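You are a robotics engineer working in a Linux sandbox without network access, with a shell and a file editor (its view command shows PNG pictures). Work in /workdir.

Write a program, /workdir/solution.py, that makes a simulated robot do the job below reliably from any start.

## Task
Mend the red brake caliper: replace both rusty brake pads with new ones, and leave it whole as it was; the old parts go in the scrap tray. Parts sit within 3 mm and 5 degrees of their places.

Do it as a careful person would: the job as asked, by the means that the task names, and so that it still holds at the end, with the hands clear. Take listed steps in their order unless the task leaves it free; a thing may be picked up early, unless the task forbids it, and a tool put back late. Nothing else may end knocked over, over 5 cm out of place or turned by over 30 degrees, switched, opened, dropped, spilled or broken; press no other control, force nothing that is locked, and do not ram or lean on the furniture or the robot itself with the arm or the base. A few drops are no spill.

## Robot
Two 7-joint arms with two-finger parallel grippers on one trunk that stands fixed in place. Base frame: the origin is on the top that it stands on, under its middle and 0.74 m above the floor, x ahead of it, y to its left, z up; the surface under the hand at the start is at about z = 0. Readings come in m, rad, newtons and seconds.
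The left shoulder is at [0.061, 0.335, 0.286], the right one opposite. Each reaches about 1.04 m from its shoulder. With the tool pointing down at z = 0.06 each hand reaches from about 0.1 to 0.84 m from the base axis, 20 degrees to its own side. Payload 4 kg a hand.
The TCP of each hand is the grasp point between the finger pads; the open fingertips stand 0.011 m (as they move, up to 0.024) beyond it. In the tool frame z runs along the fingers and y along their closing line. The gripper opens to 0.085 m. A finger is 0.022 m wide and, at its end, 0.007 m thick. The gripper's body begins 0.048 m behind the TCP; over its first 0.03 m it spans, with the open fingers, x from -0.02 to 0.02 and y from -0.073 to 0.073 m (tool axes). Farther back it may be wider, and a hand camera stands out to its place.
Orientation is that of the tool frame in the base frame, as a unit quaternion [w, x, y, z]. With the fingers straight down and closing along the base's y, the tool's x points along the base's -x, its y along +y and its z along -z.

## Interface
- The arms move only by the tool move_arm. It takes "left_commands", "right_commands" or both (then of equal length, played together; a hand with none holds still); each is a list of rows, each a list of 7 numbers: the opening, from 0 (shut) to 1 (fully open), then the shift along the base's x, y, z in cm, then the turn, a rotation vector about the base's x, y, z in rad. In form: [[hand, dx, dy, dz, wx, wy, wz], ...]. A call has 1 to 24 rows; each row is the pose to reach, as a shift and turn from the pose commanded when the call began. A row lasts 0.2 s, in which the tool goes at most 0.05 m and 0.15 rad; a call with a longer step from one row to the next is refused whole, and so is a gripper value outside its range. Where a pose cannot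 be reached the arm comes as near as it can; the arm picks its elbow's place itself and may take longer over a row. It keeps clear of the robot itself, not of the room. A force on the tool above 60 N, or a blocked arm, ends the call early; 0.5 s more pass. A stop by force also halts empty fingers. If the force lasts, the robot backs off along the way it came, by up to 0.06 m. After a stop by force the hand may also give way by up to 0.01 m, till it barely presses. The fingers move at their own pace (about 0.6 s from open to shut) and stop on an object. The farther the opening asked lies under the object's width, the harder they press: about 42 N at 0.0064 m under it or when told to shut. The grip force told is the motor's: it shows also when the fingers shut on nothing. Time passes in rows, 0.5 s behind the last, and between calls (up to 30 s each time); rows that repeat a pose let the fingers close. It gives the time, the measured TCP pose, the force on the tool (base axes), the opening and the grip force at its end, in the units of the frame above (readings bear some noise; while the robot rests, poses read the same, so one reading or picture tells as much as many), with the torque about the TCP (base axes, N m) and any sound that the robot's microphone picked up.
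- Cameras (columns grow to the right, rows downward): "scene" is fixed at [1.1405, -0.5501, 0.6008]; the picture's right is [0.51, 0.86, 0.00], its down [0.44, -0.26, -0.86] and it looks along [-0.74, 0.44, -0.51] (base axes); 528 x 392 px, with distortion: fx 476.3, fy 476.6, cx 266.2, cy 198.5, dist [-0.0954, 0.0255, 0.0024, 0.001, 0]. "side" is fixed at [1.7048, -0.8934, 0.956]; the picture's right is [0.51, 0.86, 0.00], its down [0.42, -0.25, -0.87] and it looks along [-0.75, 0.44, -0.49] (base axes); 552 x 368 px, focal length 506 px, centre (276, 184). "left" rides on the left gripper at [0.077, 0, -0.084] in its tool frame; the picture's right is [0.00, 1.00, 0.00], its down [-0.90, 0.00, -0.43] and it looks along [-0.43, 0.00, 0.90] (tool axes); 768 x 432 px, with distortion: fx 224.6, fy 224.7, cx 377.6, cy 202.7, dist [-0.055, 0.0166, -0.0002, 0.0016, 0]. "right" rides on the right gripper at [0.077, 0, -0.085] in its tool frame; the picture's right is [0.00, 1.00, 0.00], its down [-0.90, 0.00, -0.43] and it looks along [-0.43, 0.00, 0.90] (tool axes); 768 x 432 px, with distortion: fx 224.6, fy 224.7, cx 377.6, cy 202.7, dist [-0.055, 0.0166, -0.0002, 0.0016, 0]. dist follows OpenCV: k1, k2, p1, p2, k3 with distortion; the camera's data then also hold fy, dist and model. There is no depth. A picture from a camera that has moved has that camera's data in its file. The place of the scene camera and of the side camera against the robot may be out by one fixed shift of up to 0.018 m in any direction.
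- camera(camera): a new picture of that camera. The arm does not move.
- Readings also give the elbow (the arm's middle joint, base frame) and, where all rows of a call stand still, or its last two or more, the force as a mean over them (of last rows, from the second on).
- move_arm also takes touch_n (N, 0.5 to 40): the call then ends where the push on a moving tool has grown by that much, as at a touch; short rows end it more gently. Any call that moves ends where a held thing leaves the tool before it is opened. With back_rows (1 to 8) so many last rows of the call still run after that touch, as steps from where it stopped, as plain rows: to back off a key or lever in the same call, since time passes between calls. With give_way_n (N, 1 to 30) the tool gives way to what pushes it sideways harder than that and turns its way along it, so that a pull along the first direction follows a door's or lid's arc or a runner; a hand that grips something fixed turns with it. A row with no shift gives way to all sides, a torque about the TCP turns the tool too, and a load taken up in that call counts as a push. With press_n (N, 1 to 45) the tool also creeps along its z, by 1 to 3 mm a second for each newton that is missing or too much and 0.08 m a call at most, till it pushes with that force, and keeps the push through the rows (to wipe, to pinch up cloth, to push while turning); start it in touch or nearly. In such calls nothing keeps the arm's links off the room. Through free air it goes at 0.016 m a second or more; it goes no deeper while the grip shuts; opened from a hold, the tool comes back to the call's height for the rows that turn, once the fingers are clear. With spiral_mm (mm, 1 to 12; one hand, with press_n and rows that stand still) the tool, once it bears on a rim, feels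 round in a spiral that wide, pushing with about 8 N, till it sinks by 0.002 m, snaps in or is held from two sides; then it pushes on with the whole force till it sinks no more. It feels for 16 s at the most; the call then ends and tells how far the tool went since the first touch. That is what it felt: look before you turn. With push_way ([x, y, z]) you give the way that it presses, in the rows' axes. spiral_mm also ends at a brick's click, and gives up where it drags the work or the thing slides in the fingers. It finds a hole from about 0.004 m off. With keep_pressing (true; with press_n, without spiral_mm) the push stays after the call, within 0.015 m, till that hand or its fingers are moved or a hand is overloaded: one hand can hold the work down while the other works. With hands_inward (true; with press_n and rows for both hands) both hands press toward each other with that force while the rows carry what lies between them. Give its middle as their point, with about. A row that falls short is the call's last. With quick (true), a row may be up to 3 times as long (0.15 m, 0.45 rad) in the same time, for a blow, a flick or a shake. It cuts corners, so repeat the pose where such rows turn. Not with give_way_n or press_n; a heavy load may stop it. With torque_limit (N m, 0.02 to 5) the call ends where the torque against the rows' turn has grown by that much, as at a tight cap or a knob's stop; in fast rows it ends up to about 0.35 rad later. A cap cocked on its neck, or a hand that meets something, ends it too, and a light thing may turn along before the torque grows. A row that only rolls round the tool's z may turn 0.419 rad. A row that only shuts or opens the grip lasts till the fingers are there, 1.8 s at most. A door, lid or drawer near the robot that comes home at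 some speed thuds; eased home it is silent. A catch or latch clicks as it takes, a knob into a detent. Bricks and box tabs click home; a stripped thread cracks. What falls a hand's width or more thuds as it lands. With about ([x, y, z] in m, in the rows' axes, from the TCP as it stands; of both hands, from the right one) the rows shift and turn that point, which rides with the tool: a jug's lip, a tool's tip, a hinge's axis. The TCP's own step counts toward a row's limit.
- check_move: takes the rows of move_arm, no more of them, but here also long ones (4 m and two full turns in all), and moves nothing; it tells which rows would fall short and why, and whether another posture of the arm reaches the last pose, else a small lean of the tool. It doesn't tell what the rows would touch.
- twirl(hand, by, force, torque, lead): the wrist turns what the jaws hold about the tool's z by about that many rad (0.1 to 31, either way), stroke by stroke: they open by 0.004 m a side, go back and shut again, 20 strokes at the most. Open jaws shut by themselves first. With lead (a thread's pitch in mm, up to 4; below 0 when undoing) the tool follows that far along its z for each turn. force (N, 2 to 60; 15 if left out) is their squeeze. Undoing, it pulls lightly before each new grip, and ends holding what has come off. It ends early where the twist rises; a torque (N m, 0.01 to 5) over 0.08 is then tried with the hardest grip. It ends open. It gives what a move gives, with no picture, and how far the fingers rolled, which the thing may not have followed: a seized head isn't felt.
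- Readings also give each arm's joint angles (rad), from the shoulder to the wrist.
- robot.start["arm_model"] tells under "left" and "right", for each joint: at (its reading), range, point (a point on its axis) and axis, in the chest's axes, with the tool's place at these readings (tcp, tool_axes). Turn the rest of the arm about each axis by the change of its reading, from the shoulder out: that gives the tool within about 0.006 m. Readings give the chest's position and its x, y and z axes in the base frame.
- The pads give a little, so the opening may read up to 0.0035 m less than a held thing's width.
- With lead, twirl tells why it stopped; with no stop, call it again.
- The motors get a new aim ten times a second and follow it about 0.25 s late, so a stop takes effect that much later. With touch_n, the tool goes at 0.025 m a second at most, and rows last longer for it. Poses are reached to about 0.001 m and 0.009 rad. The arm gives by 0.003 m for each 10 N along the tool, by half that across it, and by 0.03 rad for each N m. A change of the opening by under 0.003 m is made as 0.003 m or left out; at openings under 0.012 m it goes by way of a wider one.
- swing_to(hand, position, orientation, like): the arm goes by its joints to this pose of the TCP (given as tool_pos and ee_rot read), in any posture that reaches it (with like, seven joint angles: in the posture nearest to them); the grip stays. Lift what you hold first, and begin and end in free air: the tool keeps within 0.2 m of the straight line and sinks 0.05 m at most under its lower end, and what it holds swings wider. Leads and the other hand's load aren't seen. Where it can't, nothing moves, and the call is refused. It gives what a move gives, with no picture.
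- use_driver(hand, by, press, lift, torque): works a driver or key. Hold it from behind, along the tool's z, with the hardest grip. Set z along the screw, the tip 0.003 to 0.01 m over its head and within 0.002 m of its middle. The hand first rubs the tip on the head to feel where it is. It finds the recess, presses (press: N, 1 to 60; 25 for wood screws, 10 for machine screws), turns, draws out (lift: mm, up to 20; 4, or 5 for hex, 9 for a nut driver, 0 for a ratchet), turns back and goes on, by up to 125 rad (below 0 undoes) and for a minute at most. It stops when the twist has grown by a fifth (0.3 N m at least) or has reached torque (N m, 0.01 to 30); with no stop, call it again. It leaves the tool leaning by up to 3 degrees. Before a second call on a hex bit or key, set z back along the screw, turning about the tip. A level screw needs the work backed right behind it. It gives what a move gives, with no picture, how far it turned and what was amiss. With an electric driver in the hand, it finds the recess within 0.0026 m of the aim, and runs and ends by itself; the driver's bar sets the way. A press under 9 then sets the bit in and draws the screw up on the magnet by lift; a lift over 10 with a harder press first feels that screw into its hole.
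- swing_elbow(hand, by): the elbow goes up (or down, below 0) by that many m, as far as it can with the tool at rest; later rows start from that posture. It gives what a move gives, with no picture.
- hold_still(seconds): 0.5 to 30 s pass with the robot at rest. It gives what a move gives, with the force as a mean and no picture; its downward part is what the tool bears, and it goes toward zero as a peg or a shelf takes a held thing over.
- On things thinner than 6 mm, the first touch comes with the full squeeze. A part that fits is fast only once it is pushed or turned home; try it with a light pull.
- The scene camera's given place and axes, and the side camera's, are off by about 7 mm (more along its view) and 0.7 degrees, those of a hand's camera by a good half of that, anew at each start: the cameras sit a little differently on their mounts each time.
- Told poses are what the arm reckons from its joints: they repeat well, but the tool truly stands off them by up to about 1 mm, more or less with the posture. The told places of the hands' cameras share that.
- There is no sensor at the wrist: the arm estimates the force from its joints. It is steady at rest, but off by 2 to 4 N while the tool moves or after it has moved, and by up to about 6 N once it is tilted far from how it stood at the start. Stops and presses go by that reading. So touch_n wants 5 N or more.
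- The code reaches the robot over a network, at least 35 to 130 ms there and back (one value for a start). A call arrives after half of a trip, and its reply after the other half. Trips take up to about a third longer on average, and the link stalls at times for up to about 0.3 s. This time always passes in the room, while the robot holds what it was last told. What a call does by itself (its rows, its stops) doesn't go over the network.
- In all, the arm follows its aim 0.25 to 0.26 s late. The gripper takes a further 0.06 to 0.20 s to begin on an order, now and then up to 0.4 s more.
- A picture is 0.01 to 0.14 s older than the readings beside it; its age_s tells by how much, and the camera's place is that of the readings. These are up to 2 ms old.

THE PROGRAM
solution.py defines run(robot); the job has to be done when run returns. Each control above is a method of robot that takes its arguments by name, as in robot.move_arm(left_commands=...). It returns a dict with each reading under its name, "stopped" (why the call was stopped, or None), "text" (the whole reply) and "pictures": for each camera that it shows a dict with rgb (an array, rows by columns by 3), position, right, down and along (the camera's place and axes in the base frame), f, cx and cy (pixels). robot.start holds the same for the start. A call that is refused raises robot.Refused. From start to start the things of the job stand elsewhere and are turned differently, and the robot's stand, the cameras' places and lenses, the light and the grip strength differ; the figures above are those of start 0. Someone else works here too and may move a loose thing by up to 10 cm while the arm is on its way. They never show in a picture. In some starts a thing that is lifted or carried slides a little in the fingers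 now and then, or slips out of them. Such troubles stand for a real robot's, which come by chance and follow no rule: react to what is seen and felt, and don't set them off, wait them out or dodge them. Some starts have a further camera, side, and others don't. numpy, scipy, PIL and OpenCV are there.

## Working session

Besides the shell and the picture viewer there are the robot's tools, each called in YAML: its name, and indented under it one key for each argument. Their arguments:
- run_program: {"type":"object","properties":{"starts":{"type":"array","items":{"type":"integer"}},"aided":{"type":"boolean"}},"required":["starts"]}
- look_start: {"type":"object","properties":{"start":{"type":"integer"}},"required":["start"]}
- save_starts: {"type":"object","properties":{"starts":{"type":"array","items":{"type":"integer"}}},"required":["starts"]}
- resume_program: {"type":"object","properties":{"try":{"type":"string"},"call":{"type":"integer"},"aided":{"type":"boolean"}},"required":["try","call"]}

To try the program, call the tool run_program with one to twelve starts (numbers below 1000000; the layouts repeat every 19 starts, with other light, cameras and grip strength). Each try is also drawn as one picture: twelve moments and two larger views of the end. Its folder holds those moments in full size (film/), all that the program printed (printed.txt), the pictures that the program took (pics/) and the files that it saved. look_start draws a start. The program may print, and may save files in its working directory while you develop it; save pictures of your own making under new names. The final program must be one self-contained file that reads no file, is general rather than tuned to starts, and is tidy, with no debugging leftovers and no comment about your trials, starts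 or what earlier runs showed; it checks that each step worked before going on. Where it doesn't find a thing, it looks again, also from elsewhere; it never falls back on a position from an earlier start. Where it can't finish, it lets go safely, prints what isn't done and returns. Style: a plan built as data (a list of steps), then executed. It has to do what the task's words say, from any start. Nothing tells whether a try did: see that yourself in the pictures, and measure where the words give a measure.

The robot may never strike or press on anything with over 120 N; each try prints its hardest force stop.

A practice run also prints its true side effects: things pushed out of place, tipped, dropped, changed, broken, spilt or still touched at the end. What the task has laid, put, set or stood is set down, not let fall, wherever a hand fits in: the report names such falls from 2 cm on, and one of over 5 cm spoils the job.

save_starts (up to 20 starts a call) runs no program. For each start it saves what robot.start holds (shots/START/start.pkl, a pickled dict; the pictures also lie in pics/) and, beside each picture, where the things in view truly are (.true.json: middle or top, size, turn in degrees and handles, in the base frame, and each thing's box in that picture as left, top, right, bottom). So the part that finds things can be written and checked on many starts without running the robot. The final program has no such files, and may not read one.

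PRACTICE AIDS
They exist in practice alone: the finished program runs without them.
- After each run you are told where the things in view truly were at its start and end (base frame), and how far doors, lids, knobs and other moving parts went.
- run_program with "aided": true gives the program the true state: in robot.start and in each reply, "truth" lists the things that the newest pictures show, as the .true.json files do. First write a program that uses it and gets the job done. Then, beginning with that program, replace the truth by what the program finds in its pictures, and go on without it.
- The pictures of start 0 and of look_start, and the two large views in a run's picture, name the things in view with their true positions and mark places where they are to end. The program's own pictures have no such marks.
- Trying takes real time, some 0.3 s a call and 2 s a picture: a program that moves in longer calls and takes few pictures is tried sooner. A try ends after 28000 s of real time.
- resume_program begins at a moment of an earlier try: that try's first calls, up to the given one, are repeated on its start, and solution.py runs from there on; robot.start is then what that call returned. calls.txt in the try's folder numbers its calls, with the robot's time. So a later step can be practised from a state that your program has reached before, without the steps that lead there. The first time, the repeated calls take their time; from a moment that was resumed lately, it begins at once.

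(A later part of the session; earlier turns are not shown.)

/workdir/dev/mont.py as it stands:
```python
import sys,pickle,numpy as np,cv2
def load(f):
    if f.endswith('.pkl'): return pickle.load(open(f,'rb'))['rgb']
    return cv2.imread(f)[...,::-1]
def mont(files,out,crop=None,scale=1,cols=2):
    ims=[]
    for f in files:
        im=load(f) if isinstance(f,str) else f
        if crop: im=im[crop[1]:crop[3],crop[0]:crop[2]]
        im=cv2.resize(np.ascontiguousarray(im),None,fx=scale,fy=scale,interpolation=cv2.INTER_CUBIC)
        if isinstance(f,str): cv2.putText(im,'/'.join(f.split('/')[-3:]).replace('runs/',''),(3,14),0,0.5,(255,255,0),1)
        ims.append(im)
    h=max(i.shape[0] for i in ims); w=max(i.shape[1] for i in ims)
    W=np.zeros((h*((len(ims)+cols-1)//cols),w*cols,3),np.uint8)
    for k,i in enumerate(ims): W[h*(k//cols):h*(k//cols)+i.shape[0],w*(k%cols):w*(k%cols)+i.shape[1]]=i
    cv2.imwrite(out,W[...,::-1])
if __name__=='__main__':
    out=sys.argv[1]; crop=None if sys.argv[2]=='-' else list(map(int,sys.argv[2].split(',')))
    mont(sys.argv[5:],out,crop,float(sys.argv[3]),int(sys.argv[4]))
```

```bash
cd /workdir; cat dev/e6.py; cat dev/geo.py; cat dev/m1.py
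```

```text
def heard(A): return ' '.join(l for l in A.r['text'].split('\n') if 'heard' in l)
def slide(A,p1,R,seg=0.012,gain=0.8,maxlag=0.013,home=False):
    p0=A.cp.copy(); u=np.array(p1)-p0; Ln=np.linalg.norm(u); u/=Ln
    c=np.zeros(3); w=np.zeros(3); s=0; f0=A.f.copy(); ca=0.004; out=[]
    for it in range(30):
        s=(A.p-p0)@u
        if s>Ln-0.0007: break
        t=min(Ln,s+seg); ahead=t+ca
        A.go(p0+u*ahead+c,rot(w)@R,step=0.006,quiet=True,touch_n=30)
        e=A.p-p0; s2=e@u; e-=u*s2; er=Rot.from_matrix(A.R@R.T).as_rotvec()
        out.append('%.0f/%.0f/%.0fN%s%s'%(s2*1e3,(ahead-s2)*1e3,(A.f-f0)@u,heard(A),'STOP' if A.r['stopped'] else ''))
        if A.r['stopped'] and 'left' in A.r['stopped']: break
        lag=ahead-s2
        if it>0 and lag>ca+0.003 and (lag>0.009):
            if home and s2>Ln-0.006: break
            base=p0+u*(s2+ca+0.003)+c
            for d in ([0,0,-1.5],[0,0,1.5],[0,1.5,0],[0,-1.5,0],[0,0,-3],[0,0,3],[0,3,0],[0,-3,0]):
                A.go(base+np.array(d)*1e-3,quiet=True); s3=(A.p-p0)@u
                out.append('w%s:%.1f/%.0fN'%(d[1:],s3*1e3,(A.f-f0)@u))
                if s3>s2+0.0015: break
            else: break
            continue
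        c-=gain*e; w-=gain*er; ca=min(lag,maxlag)
    s=(A.p-p0)@u
    A.go(p0+u*s,R,quiet=True); print('  slide',' '.join(out))
def find(A,name,cam='right'):
    A.pic('tmp',cam=cam); return [t for t in A.truth if t['name']==name]
def inhand(A,name,tag):
    A.pic(tag); ts=[t for t in A.truth if t['name']==name]
    if not ts: print(tag,'not seen'); return
    t=min(ts,key=lambda t:np.linalg.norm(np.array(t['centre'])-A.p))
    print(tag,'t',A.r['time_s'],name,t['centre'],t['yaw'],t['tilt'],'tool',np.round(A.R.T@(np.array(t['centre'])-A.p)*1e3,1),'w',A.width)
    return t
def run(robot):
    A=Arm(robot,'right'); L=Arm(robot,'left'); Q=dict(quiet=True)
    _go=A.go
    def go(*a,**k):
        r=_go(*a,**k)
        if r['stopped'] and 'asked' not in r['stopped']: print('!!',r['time_s'],A.p,r['stopped'][:70],heard(A))
        return r
    A.go=go
    L.go([0.35,0.2,0.42],**Q)
    A.go([0.4,-0.3,0.36],**Q); A.swing([0.40,-0.28,0.34],yawR(-90))
    A.go([0.429,-0.135,0.17],grip=0.3,**Q); A.go([0.429,-0.135,0.130],**Q); A.go(grip=0,**Q); inhand(A,'pin clip','c0')
    A.by([0,0,0.03],step=0.004,touch_n=30,**Q); A.go([0.40,-0.28,0.16],**Q); A.go([0.40,-0.28,0.05],**Q); inhand(A,'pin clip','c1')
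    A.by([0,0,-0.03],step=0.002,touch_n=5,**Q); A.go(grip=0.3,**Q); A.by([0,0,0.06],**Q); inhand(A,'pin clip','c2'); A.by([0,0,0.08],**Q)
    for y in (-0.1625,-0.1075):
        A.go([0.523,y,0.16],yawR(0),grip=0.026/0.085,**Q); A.go([0.523,y,0.113],**Q); A.go(grip=0,**Q)
        slide(A,[0.523+0.081,y,0.113],yawR(0)); inhand(A,'pad pin','q0'); A.go(grip=0.3,**Q); A.by([0,0,0.05],**Q); t=inhand(A,'pad pin','q1')
        if t['centre'][0]<0.548 or t['centre'][2]<0.07: return
    A.go([0.47,-0.135,0.17],**Q); A.go([0.47,-0.135,0.118],**Q); A.go(grip=0,**Q); inhand(A,'cross spring','s0')
    A.by([0,0,0.04],touch_n=10,**Q); A.go([0.31,-0.27,0.16],**Q); A.go([0.31,-0.27,0.045],**Q); inhand(A,'cross spring','s1'); A.by([0,0,-0.03],step=0.002,touch_n=5,**Q); A.go(grip=0.3,**Q); A.by([0,0,0.13],**Q)
    for k,x in enumerate((0.4925,0.4475)):
        A.go([x,-0.135,0.18],yawR(-90),grip=0.24,**Q); A.go([x,-0.135,0.101],**Q); A.go(grip=0,**Q); inhand(A,'rusty brake pad',f'd{k}0')
        A.by([0,0,0.075],step=0.01,touch_n=15,**Q)
        if A.r['stopped']: return
        t=find(A,'scrap','scene')[0]; ty=t['yaw']; u=rz(D(ty))[:,0]; c=np.array(t['top'])
        R=rz(D(ty))@rot([0,-D(45),0])@yawR(-90); b=c+u*(0.0 if k else 0.066); g=b-R[:,2]*0.064
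        A.go([0.6,-0.16,0.18],**Q); A.go(g+[0,0,0.06],R,**Q); A.go(g+[0,0,0.012],**Q); inhand(A,'rusty brake pad',f'd{k}1'); A.by([0,0,-0.03],step=0.002,touch_n=5)
        A.go(grip=0.22,**Q); A.go(A.cp-R[:,2]*0.04,step=0.01,**Q); A.by([0,0,0.08],**Q); inhand(A,'rusty brake pad',f'd{k}2'); A.go([0.58,-0.16,0.2],yawR(-90),**Q)
    for k,(x,yaw) in enumerate(((0.4515,-90),(0.4885,-270))):
        A.go([0.3,-0.16,0.2],yawR(-90),grip=0.35,**Q)
        t=[t for t in find(A,'new brake pad') if t['centre'][2]<0.05][-1]; c=np.array(t['centre']); print('  rack',t['centre'],t['yaw'],t['tilt'])
        A.go(c+[0,0,0.1],**Q); A.go([c[0],c[1],0.064],**Q); A.go(grip=0,**Q); inhand(A,'new brake pad',f'n{k}0'); A.by([0,0,0.04],step=0.01,touch_n=15,**Q); A.by([0.03,0,0.08],**Q)
        if k: A.go([0.4,-0.135,0.185],yawR(-180),**Q)
        A.go([x,-0.135,0.185],yawR(yaw),**Q); A.go([x,-0.135,0.172],**Q); inhand(A,'new brake pad',f'n{k}1'); A.go([x,-0.135,0.094],step=0.004,touch_n=8); inhand(A,'new brake pad',f'n{k}2')
        if A.p[2]>0.108: return
        A.go([x,-0.135,0.094],step=0.001,touch_n=15); A.go(grip=0.3,**Q); A.by([0,0,0.08],**Q); inhand(A,'new brake pad',f'n{k}3')
        if k: A.go([0.4,-0.2,0.185],yawR(-180),**Q); A.go([0.35,-0.25,0.185],yawR(-90),**Q)
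    t=find(A,'cross spring')[0]; c=np.array(t['centre'])
    A.go([c[0],c[1],0.17],yawR(t['yaw']),grip=0.3,**Q); A.go([c[0],c[1],0.0345],**Q); A.go(grip=0,**Q); inhand(A,'cross spring','s3'); A.by([0,0,0.12],**Q); A.go([0.47,-0.135,0.15],yawR(0),**Q); inhand(A,'cross spring','s4'); A.go([0.47,-0.135,0.112],step=0.004,touch_n=8); A.go(grip=0.3,**Q); A.by([0,0,0.05],**Q); inhand(A,'cross spring','s5')
    for y in (-0.1625,-0.1075):
        A.go([0.6,y,0.17],**Q)
        t=min(find(A,'pad pin'),key=lambda t:abs(t['centre'][1]-y)); a=D(abs(t['tilt']-90)); c=np.array(t['centre'])
        R=yawR(0,np.degrees(a)); u=-R[:,0]; tip=c-u*0.052; piv=tip+u*0.008
        g=tip+u*0.103-R[:,2]*0.017
        A.go(g+[0,0,0.04],R,grip=0.3,**Q); A.go(g,R,**Q); A.go(grip=0,**Q); A.go([piv[0]+0.095,y,0.113],yawR(0),step=0.004,**Q); inhand(A,'pad pin','q2')
        slide(A,[0.520,y,0.113],yawR(0),home=True); A.go(grip=0.3,**Q); A.by([0,0,0.06],**Q); inhand(A,'pad pin','q3')
    A.go([0.42,-0.25,0.18],yawR(-90),**Q)
    t=find(A,'pin clip')[0]; c=np.array(t['centre']); print('  clip',t['centre'],t['yaw'],t['tilt'])
    if t['tilt']>5: return
    A.go(c+[0,0,0.08],yawR(t['yaw']-90),**Q); A.go(c+[0,0,0.024],**Q); A.go(grip=0,**Q); inhand(A,'pin clip','c3'); A.by([0,0,0.12],**Q)
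    A.go([0.429,-0.135,0.16],yawR(-90),**Q); inhand(A,'pin clip','c4'); A.go([0.429,-0.135,0.145],**Q); A.go([0.429,-0.135,0.120],step=0.002,touch_n=25); inhand(A,'pin clip','c5'); A.go(grip=0.3,**Q); A.by([0,0,0.1],**Q); inhand(A,'pin clip','c6')
# measuring tool: silhouettes of convex solids fitted to colour edges
exec(open('/workdir/dev/base.py').read())
from scipy.spatial import ConvexHull
from scipy.ndimage import map_coordinates
import itertools
def T(R=np.eye(3),p=(0,0,0)):
    M=np.eye(4); M[:3,:3]=R; M[:3,3]=p; return M
def twist(v): return T(rot(v[3:]),v[:3])
def xf(M,P): return P@M[:3,:3].T+M[:3,3]
BALL=np.array([v for v in itertools.product((-1,0,1),repeat=3) if any(v)],float); BALL/=np.linalg.norm(BALL,axis=1)[:,None]
def box(x,y,z,r=0):
    P=np.array(list(itertools.product(*[(min(a)+r,max(a)-r) for a in (x,y,z)])),float)
    return (P[:,None]+BALL*r).reshape(-1,3) if r else P
def lathe(axis,c,prof,n=20):
    a=np.arange(n)*2*np.pi/n
    return np.vstack([np.insert(np.c_[c[0]+r*np.cos(a),c[1]+r*np.sin(a)],axis,h,1) for h,r in prof])
def prism(axis,ends,pts,r=0):
    pts=np.array(pts,float)
    if r:
        a=np.arange(16)*np.pi/8; pts=(pts[:,None]+r*np.c_[np.cos(a),np.sin(a)]).reshape(-1,2)
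    return np.vstack([np.insert(pts,axis,h,1) for h in ends])
class View:
    def __init__(s,f):
        p=pickle.load(open(f,'rb')); s.pic=p; s.name=f; s.rgb=p['rgb']; s.img=s.rgb.astype(np.float32)
        s.told=T(Rot.from_matrix(np.c_[p['right'],p['down'],p['along']]).as_matrix(),p['position']); s.M=s.told
        s.f=np.array([p['f'],p.get('fy',p['f'])]); s.c=np.array([p['cx'],p['cy']])-OFF; s.k=p.get('dist',np.zeros(5))
    def px(s,C):
        x,y=C[...,0]/C[...,2],C[...,1]/C[...,2]; r=x*x+y*y; k=s.k; g=1+r*(k[0]+r*(k[1]+r*k[4]))
        return np.stack([x*g+2*k[2]*x*y+k[3]*(r+2*x*x),y*g+k[2]*(r+2*y*y)+2*k[3]*x*y],-1)*s.f+s.c
    def project(s,P,M=None):
        M=s.M if M is None else M
        return s.px((P-M[:3,3])@M[:3,:3])
    def ray(s,uv):
        K=np.array([[s.f[0],0,s.c[0]],[0,s.f[1],s.c[1]],[0,0,1]])
        x=cv2.undistortPoints(np.array(uv,float).reshape(-1,1,2),K,s.k).reshape(-1,2)
        return np.c_[x,np.ones(len(x))]@s.M[:3,:3].T
OFF=0.0
def cast(eqs,o,d):
    best=np.full(len(d),np.inf); who=np.full(len(d),-1)
    for i,E in enumerate(eqs):
        a=d@E[:,:3].T; b=-(E[:,:3]@o+E[:,3]); t=b/np.where(np.abs(a)<1e-12,1e-12,a)
        tin=np.where(a<0,t,-np.inf).max(1); tout=np.where(a>=0,t,np.inf).min(1)
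        hit=(tin<tout)&(tin>0)&(tin<best); best[hit]=tin[hit]; who[hit]=i
    return who,best
def samples(v,solids,step=3):
    "solids: (colour, points, use); gives solid, i, j, t, normal"
    eqs=[np.unique(np.round(ConvexHull(P).equations,6),axis=0) for c,P,u in solids]; out=[]
    col=np.array([c for c,P,u in solids]+['bench'])
    for k,(c,P,u) in enumerate(solids):
        if not u: continue
        C=(P-v.M[:3,3])@v.M[:3,:3]
        if C[:,2].min()<0.01: continue
        q=C[:,:2]/C[:,2:]*v.f; h=ConvexHull(q).vertices; h2=np.roll(h,-1); L=np.linalg.norm(q[h2]-q[h],axis=1); cum=np.r_[0,np.cumsum(L)]
        s=np.arange(step/2,cum[-1],step); e=np.searchsorted(cum,s)-1; t=(s-cum[e])/L[e]; i,j=h[e],h2[e]
        t=t*C[i,2]/(t*C[i,2]+(1-t)*C[j,2])
        X=P[i]+(P[j]-P[i])*t[:,None]; uv=v.project(X); d=v.project(X+(P[j]-P[i])*1e-3)-uv; d/=np.linalg.norm(d,axis=1)[:,None]; n=np.c_[d[:,1],-d[:,0]]
        ok=(uv>8).all(1)&(uv<np.array(v.rgb.shape[1::-1])-8).all(1)&(np.linalg.norm((X-v.M[:3,3])@v.M[:3,:2],axis=1)<1.6*((X-v.M[:3,3])@v.M[:3,2]))
        for a in np.where(ok)[0]: out.append((k,i[a],j[a],t[a],*uv[a],*n[a],((X[a]-v.M[:3,3])@v.M[:3,2])))
    o=np.array(out)
    if not len(o): return np.zeros((0,9))
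    k=o[:,0].astype(int); uv=o[:,4:6]; n=o[:,6:8]; ok=np.ones(len(o),bool)
    for off in (-0.4,-2.2,0.6,2.5):
        who,dep=cast(eqs,v.M[:3,3],v.ray(uv+off*n))
        if off==-0.4: ok&=(who==k)|((col[who]==col[k])&(np.abs(dep-o[:,8])<0.002))
        elif off<0: ok&=col[who]==col[k]
        else: ok&=(col[who]!=col[k])&(dep>o[:,8]-0.003)&(col[who]!='hand')
    return o[ok]
def search(v,uv,n,reach):
    t=np.arange(-reach-1,reach+1.01,0.5); tan=np.c_[-n[:,1],n[:,0]]
    pr=sum(cv2.remap(v.img,*[(uv[:,a,None]+n[:,a,None]*t+tan[:,a,None]*w).astype(np.float32) for a in (0,1)],cv2.INTER_CUBIC) for w in (-1,0,1))/3
    g=np.linalg.norm(pr[:,2:]-pr[:,:-2],axis=2); t=t[1:-1]
    pk=(g[:,1:-1]>=g[:,2:])&(g[:,1:-1]>=g[:,:-2]); sc=np.where(pk,np.minimum(g[:,1:-1],40),0)*np.exp(-0.5*(t[1:-1]/(0.6*reach))**2)
    b=sc.argmax(1)+1; r=np.arange(len(b)); a,c,d=g[r,b-1],g[r,b],g[r,b+1]
    return t[b]+0.25*(a-d)/np.minimum(a-2*c+d,-1e-6), np.clip(c/25,0,1)*(sc.max(1)>3)
def fit(views,build,P,free,sig={},reaches=(6,4,3,2,2),verbose=True):
    "build(P,v) -> camera pose, solids"
    P=dict(P); P0=dict(P)
    for reach in reaches:
        rows=[]; rhs=[]; W=[]
        for v in views:
            v.M,S=build(P,v); o=samples(v,S); v.o=o
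            if not len(o): continue
            k,i,j=o[:,:3].astype(int).T; t=o[:,3:4]; d,w=search(v,o[:,4:6],o[:,6:8],reach); v.d=d; v.w=w
            def res(P):
                M,S=build(P,v); base=np.r_[0,np.cumsum([len(s[1]) for s in S])]; A=np.vstack([s[1] for s in S])
                return (v.project(A[base[k]+i]*(1-t)+A[base[k]+j]*t,M)*o[:,6:8]).sum(1)
            r0=res(P); J=np.zeros((len(o),len(free)))
            for a,f in enumerate(free):
                if '@' in f and f.split('@')[1]!=v.name: continue
                J[:,a]=(res({**P,f:P[f]+0.01})-r0)/0.01
            rows.append(J); rhs.append(d); W.append(w)
        J=np.vstack(rows); d=np.concatenate(rhs); w0=np.concatenate(W); x=np.zeros(len(free))
        pr=np.array([1/sig.get(f.split('@')[0],5.0)**2 for f in free]); dx=np.array([P0[f]-P[f] for f in free])
        for it in range(8):
            w=w0/(1+((d-J@x)/max(0.4,reach/5))**2)**2
            H=J.T@(J*w[:,None])+np.diag(pr); x=np.linalg.solve(H,J.T@(w*d)+pr*dx)
        for a,f in enumerate(free): P[f]+=x[a]
    sd=np.sqrt(np.diag(np.linalg.inv(H)))
    if verbose: print('n',len(d),'median res %.2f'%np.median(np.abs(d-J@x)),' '.join('%s=%.2f(%.2f)'%(f,P[f],s) for f,s in zip(free,sd) if '@' not in f))
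    return P
def overlay(views,build,P,out,crop,scale,cols):
    ims=[]
    for v in views:
        v.M,S=build(P,v); o=samples(v,S,1.5)
        im=cv2.resize(np.ascontiguousarray(v.rgb[crop[1]:crop[3],crop[0]:crop[2]]),None,fx=scale,fy=scale,interpolation=cv2.INTER_CUBIC)
        for u in o[:,4:6]: cv2.circle(im,tuple(np.round(((u-crop[:2]+0.5)*scale-0.5)*4).astype(int)),3,(0,255,0),-1,shift=2)
        ims.append(im)
    mont(ims,out,None,1,cols)
exec(open('/workdir/dev/mont.py').read().split('if __name__')[0])
def hand(w,tip=None):
    tip=np.interp(w,[0,20,40,60,71,85],[24.3,24.3,22.6,19.3,16.5,11.0]) if tip is None else tip
    S=[]
    for s in (-1,1):
        S.append(('hand',box((-11,11),(s*w/2,s*(w/2+7)),(tip-38,tip)),False))
        S.append(('hand',np.vstack([box((-14,14),(s*(w/2+5),s*(w/2+15)),(tip-12,tip-11)),box((-20,20),(s*(w/2+2),s*(w/2+32)),(tip-40,tip-39)),box((-20,20),(s*10,s*73),(-60,-48))]),False))
    S.append(('hand',box((-38,38),(-40,40),(-80,-55)),False))
    return S
MOUNT=T(np.array([[0,1,0],[-0.9021,0,-0.4315],[-0.4315,0,0.9021]]).T,[0.077,0,-0.085])
def put(M,S): return [(c,xf(M,P*1e-3),u) for c,P,u in S]
def cam(P,v):
    e=np.array([P.get(f'e{i}@{v.name}',0) for i in range(6)])*1e-3
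    return v.told@twist(e)@twist(np.array([P[f'c{i}'] for i in range(6)])*1e-3)
def tool(v): return T(v.pic['tR'],v.pic['tp'])
exec(open('/workdir/dev/geo.py').read())
G=dict(pl=85,plz=8,bolt=73,bro=59,bri=38.5,brx=26,brz=88,sy=59,sx=44.5,si=26.5,sz=75,szb=36,bx0=26.5,bx1=39.5,br=8.7,pz=96,py=27.5,pr=19,px=58,pcz=55,dx=9,dz=70,nipy=49,nipz=102,
  ear0=21,ear1=26,earo=35.4,eari=19,earz=105,headr=5.5,head1=54,head0=39.5,shaft=3,cl0=-42.5,cl1=-40,clz=103,tab0=-44,tab1=-38,taby=11,tabz=123,kn=7,knz=107,spx=28.5,spw=7,spz=90,spy=35.5,spw2=8,spz2=90,boss_in=14)
def caliper(P):
    S=[('slate',box((-P['pl'],P['pl']),(-P['pl'],P['pl']),(0,P['plz'])),True),('dark',box((-30,30),(-45,45),(8,40)),False),('disc',lathe(0,(0,P['dz']-65),[(-P['dx'],65),(P['dx'],65)],60),False)]
    S.append(('dark',lathe(2,(0,P['nipy']),[(88,3.6),(P['nipz'],3.6)]),False))
    for s in (-1,1):
        S.append(('red',box((-P['brx'],P['brx']),(s*P['bri'],s*P['bro']),(45,P['brz']),1.5),True))
        S.append(('red',box((s*P['si'],s*P['sx']),(-P['sy'],P['sy']),(P['szb'],P['sz']),1.5),True))
        S.append(('red',lathe(0,(0,P['pcz']),[(s*40,P['pr']),(s*(P['px']-3),P['pr']),(s*P['px'],P['pr']-3)]),True))
        for t in (-1,1):
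            S.append(('red',np.vstack([lathe(0,(t*P['py'],P['pz']),[(s*P['bx0'],P['br']),(s*P['bx1'],P['br'])]),box((s*P['bx0'],s*P['bx1']),(t*P['boss_in'],t*(P['py']+P['br'])),(70,75))]),True))
            S.append(('bolt',lathe(2,(s*P['bolt'],t*P['bolt']),[(8,6),(12,4)]),False))
            S.append(('dark',lathe(0,(t*47,58),[(s*44,6),(s*50,6)]),False))
    return S
def loaded(P):
    S=[]
    for s in (-1,1):
        S.append(('rust',box((s*P['ear0'],s*P['ear1']),(-38,38),(40,88)),False))
        S.append(('steel',lathe(0,(s*P['py'],P['pz']),[(P['head0'],P['headr']),(P['head1'],P['headr'])]),True))
        S.append(('steel',lathe(0,(s*P['py'],P['pz']),[(-50,1),(-43,P['shaft']),(40,P['shaft'])]),False))
        for t in (-1,1): S.append(('rust',prism(0,(s*P['ear0'],s*P['ear1']),[(t*(P['eari']+4),80),(t*(P['earo']-4),80),(t*(P['eari']+4),P['earz']-4),(t*(P['earo']-4),P['earz']-4)],4),False))
    S+=[('brass',box((P['cl0'],P['cl1']),(-36,36),(89,P['clz'])),True),('brass',box((P['tab0'],P['tab1']),(-P['taby'],P['taby']),(102,P['tabz']),0.6),True)]
    S+=[('steel',box((-P['spx'],P['spx']),(-P['spw'],P['spw']),(P['spz']-2,P['spz'])),True),('steel',box((-P['spw2'],P['spw2']),(-P['spy'],P['spy']),(P['spz2']-2,P['spz2']+2)),False),('steel',box((-P['kn'],P['kn']),(-P['kn'],P['kn']),(90,P['knz']),1),False)]
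    return S
def build(P,v):
    M=T(rz(P['yaw']*1e-3),np.array([0.47,-0.135,0])+np.array([P['x'],P['y'],P['z']])*1e-3)
    return cam(P,v),put(M,caliper(P)+loaded(P))+put(tool(v),hand(v.pic['width']*1e3))
if __name__=='__main__':
    V=[View(f'runs/003_start0/v{i}.pkl') for i in range(6)]+[View(f'runs/002_start0/v{i}.pkl') for i in (0,2,3,4,5)]
    P=dict(G,x=0,y=0,z=0,yaw=0,**{f'c{i}':0 for i in range(6)}); P['c2']=6
    C=[f'c{i}' for i in range(6)]
    P=fit(V,build,P,C+['x','y'],{c:10 for c in C},(10,8,6,4))
    P=fit(V,build,P,C+['x','y','yaw','pl','plz','bro','brx','brz','sy','sx','sz','szb','bx1','br','pr','px','pcz','head1','cl0','cl1','clz','tab0','tab1','taby','spx','spw','spz'],{c:10 for c in C})
    pickle.dump(P,open('/tmp/P1.pkl','wb'))
    overlay([V[i] for i in (0,1,4,6,7,9)],build,P,'/tmp/a.png',(250,60,510,320),2.5,3)
```

View /workdir/start0/pics/000_scene.png

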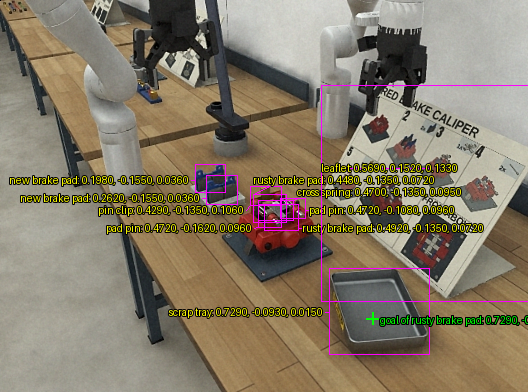

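```bash
cd /workdir; ls runs/003_start0 runs/003_start0/pics runs/007_start0; cat dev/mont.py; cat runs/007_start0/printed.txt | cut -c1-260; cat shots/0/pics/*scene*.true.json | head -80
```

```text
runs/003_start0:
calls.txt
film
film.png
g0.pkl
g20.pkl
g40.pkl
g85.pkl
l0.pkl
l1.pkl
l2.pkl
pics
printed.txt
r0.pkl
r1.pkl
r2.pkl
r3.pkl
r4.pkl
solution.py
v0.pkl
v1.pkl
v2.pkl
v3.pkl
v4.pkl
v5.pkl

runs/003_start0/pics:
000_left.json
000_left.png
000_right.json
000_right.png
000_scene.json
000_scene.png
000_side.json
000_side.png
007_right.json
007_right.png
012_right.json
012_right.png
017_right.json
017_right.png
021_right.json
021_right.png
026_right.json
026_right.png
031_right.json
031_right.png
034_right.json
034_right.png
037_right.json
037_right.png
039_right.json
039_right.png
044_right.json
044_right.png
049_right.json
049_right.png
054_right.json
054_right.png
058_right.json
058_right.png
064_right.json
064_right.png
069_right.json
069_right.png
074_right.json
074_right.png
079_right.json
079_right.png
084_right.json
084_right.png

runs/007_start0:
c0.pkl
c1.pkl
c2.pkl
calls.txt
d00.pkl
d01.pkl
d02.pkl
d10.pkl
d11.pkl
d12.pkl
film
film.png
n00.pkl
n01.pkl
n02.pkl
pics
printed.txt
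q0.pkl
q1.pkl
s0.pkl
s1.pkl
solution.py
tmp.pkl
import sys,pickle,numpy as np,cv2
def load(f):
    if f.endswith('.pkl'): return pickle.load(open(f,'rb'))['rgb']
    return cv2.imread(f)[...,::-1]
def mont(files,out,crop=None,scale=1,cols=2):
    ims=[]
    for f in files:
        im=load(f) if isinstance(f,str) else f
        if crop: im=im[crop[1]:crop[3],crop[0]:crop[2]]
        im=cv2.resize(np.ascontiguousarray(im),None,fx=scale,fy=scale,interpolation=cv2.INTER_CUBIC)
        if isinstance(f,str): cv2.putText(im,'/'.join(f.split('/')[-3:]).replace('runs/',''),(3,14),0,0.5,(255,255,0),1)
        ims.append(im)
    h=max(i.shape[0] for i in ims); w=max(i.shape[1] for i in ims)
    W=np.zeros((h*((len(ims)+cols-1)//cols),w*cols,3),np.uint8)
    for k,i in enumerate(ims): W[h*(k//cols):h*(k//cols)+i.shape[0],w*(k%cols):w*(k%cols)+i.shape[1]]=i
    cv2.imwrite(out,W[...,::-1])
if __name__=='__main__':
    out=sys.argv[1]; crop=None if sys.argv[2]=='-' else list(map(int,sys.argv[2].split(',')))
    mont(sys.argv[5:],out,crop,float(sys.argv[3]),int(sys.argv[4]))
swing [ 0.4  -0.28  0.34] err [-0.6  0.1 -0.2] rot [-1. -4.  3.] f [-1.6 -0.7  4.7] m [ 0.05 -0.39  0.  ] w 0.0851 0.1  9.2 
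   like [ 0.1341  0.0815 -0.0089  1.667   0.0007  1.393   1.4278] 0.0 got [0.223, 0.077, 0.086, 1.674, -0.003, 1.389, 1.436]
c0 t 13.8 pin clip [0.429, -0.135, 0.106] 0.0 0 tool [-0.2  0.1 24.1] w 0.0061
c1 t 19.1 pin clip [0.399, -0.28, 0.026] 0.0 0 tool [ 0.  -0.2 23.7] w 0.0061
c2 t 23.0 pin clip [0.416, -0.28, 0.003] 0.0 90 tool [ 0.  15.7 98.2] w 0.0259
  slide 9/7/-12N 21/7/-12N 33/7/-10N 44/8/-14N 57/7/-11N 69/7/-13N 82/6/-12N
q0 t 39.0 pad pin [0.553, -0.163, 0.096] -57.0 90 tool [51.6 -0.7 17.2] w 0.0109
q1 t 41.1 pad pin [0.553, -0.163, 0.088] -179.0 99 tool [51.3 -1.  74.5] w 0.0253
  slide 7/9/-16N 19/9/-17N 31/9/-17N 44/8/-14N 55/9/-17N 67/8/-15N 80/8/-14N 81/7/-12N
q0 t 55.0 pad pin [0.553, -0.108, 0.096] 89.0 90 tool [51.5 -0.7 17.5] w 0.0109
q1 t 57.2 pad pin [0.553, -0.108, 0.096] 90.0 90 tool [51.2 -0.7 66.3] w 0.0253
s0 t 61.0 cross spring [0.47, -0.135, 0.095] 0.0 0 tool [-0.2 -0.9 23. ] w 0.0141
s1 t 66.8 cross spring [0.31, -0.27, 0.022] 0.0 0 tool [ 0.4 -0.4 22.7] w 0.0141
d00 t 77.5 rusty brake pad [0.492, -0.135, 0.072] 180.0 0 tool [ 0.6  0.3 29.4] w 0.008
d01 t 86.0 rusty brake pad [0.766, -0.111, 0.041] 154.0 45 tool [ 0.4 -0.1 29.4] w 0.008
go [ 0.7476 -0.1021  0.0313] err [-0.2 -0.9 18.4] rot [ 2. -5. -2.] f [-2.4  1.   4. ] m [ 0.2  -0.06  0.06] w 0.008 41.8 stopped in row 8 (right hand): the force on the tool changed by as much as was asked; the commanded pose now l 88.3 
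d02 t 92.1 rusty brake pad [0.762, -0.109, 0.008] -30.0 90 tool [  0.1 -75.8 137.7] w 0.0184
d10 t 98.3 rusty brake pad [0.447, -0.135, 0.072] 0.0 0 tool [-0.3 -0.7 29.5] w 0.008
d11 t 107.4 rusty brake pad [0.707, -0.082, 0.04] -26.0 45 tool [ 0.1 -0.4 29.6] w 0.008
go [ 0.6883 -0.0732  0.0313] err [ 0.4  0.8 19. ] rot [ 3. -2. -0.] f [-3.1 -0.2  2.8] m [ 0.16 -0.34  0.28] w 0.008 41.7 stopped in row 8 (right hand): the force on the tool changed by as much as was asked; the commanded pose now l 109.7 
d12 t 113.4 rusty brake pad [0.703, -0.08, 0.008] -24.0 90 tool [  1.  -75.2 138.6] w 0.0184
  rack [0.262, -0.155, 0.036] 0.0 0
n00 t 121.9 new brake pad [0.261, -0.155, 0.037] 0.0 1 tool [ 0.9 -0.6 27. ] w 0.0147
n01 t 128.1 new brake pad [0.451, -0.134, 0.144] 0.0 1 tool [ 1.8  0.1 28.1] w 0.0147
go [ 0.4515 -0.135   0.094 ] err [-0.2 -0.5 70.5] rot [-0. -0.  6.] f [-1.7  0.3 -0.8] m [-0.08 -0.36  0.02] w 0.0147 41.6 stopped in row 5 (right hand): the force on the tool changed by as much as was asked; the commanded pose now l 129.7 
n02 t 129.7 new brake pad [0.451, -0.134, 0.137] 0.0 1 tool [ 1.5 -0.3 27.5] w 0.0147
{"time_s": 0.0, "things": [{"name": "new brake pad", "centre": [0.198, -0.155, 0.036], "size": [0.015, 0.076, 0.065], "yaw": 0.0, "tilt": 0, "foot_top_z": [0.004, 0.069], "box": [195, 164, 225, 192]}, {"name": "new brake pad", "centre": [0.262, -0.155, 0.036], "size": [0.015, 0.076, 0.065], "yaw": 0.0, "tilt": 0, "foot_top_z": [0.004, 0.069], "box": [206, 175, 237, 204]}, {"name": "cross spring", "centre": [0.47, -0.135, 0.095], "size": [0.057, 0.071, 0.023], "yaw": 0.0, "tilt": 0, "foot_top_z": [0.084, 0.107], "box": [258, 200, 293, 220]}, {"name": "pad pin", "centre": [0.472, -0.162, 0.096], "size": [0.011, 0.011, 0.104], "yaw": -92.0, "tilt": 90, "foot_top_z":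 [0.09, 0.101], "box": [258, 204, 281, 227]}, {"name": "pad pin", "centre": [0.472, -0.108, 0.096], "size": [0.011, 0.011, 0.104], "yaw": -92.0, "tilt": 90, "foot_top_z": [0.09, 0.101], "box": [280, 198, 305, 218]}, {"name": "pin clip", "centre": [0.429, -0.135, 0.106], "size": [0.006, 0.072, 0.034], "yaw": 0.0, "tilt": 0, "foot_top_z": [0.089, 0.123], "box": [250, 186, 281, 205]}, {"name": "rusty brake pad", "centre": [0.448, -0.135, 0.072], "size": [0.008, 0.076, 0.065], "yaw": 0.0, "tilt": 0, "foot_top_z": [0.04, 0.105], "box": [253, 194, 286, 222]}, {"name": "rusty brake pad", "centre": [0.492, -0.135, 0.072], "size": [0.008, 0.076, 0.065], "yaw": 180.0, "tilt": 0, "foot_top_z": [0.04, 0.105], "box": [264, 204, 298, 230]}, {"name": "scrap", "top": [0.729, -0.093, 0.004], "size": [0.164, 0.124], "yaw": -26.0}, {"name": "leaflet", "centre": [0.569, 0.152, 0.133], "size": [0.42, 0.193, 0.265], "yaw": -4.0, "tilt": 0, "foot_top_z": [0.0, 0.265], "box": [321, 85, 538, 301]}, {"name": "scrap tray", "centre": [0.729, -0.093, 0.015], "size": [0.17, 0.13, 0.03], "yaw": -26.0, "tilt": 0, "foot_top_z": [0.0, 0.03], "box": [329, 268, 429, 354]}]}
```

```bash
cd /workdir; R=runs/003_start0; python3 dev/mont.py /tmp/a.png 230,40,530,320 2.2 3 $R/v0.pkl $R/v1.pkl $R/v2.pkl $R/v3.pkl $R/v4.pkl $R/v5.pkl; python3 dev/mont.py /tmp/b.png 230,40,530,320 2.2 3 $R/r0.pkl $R/r1.pkl $R/r2.pkl $R/r3.pkl $R/r4.pkl $R/l1.pkl
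```

```text
(no output)
```

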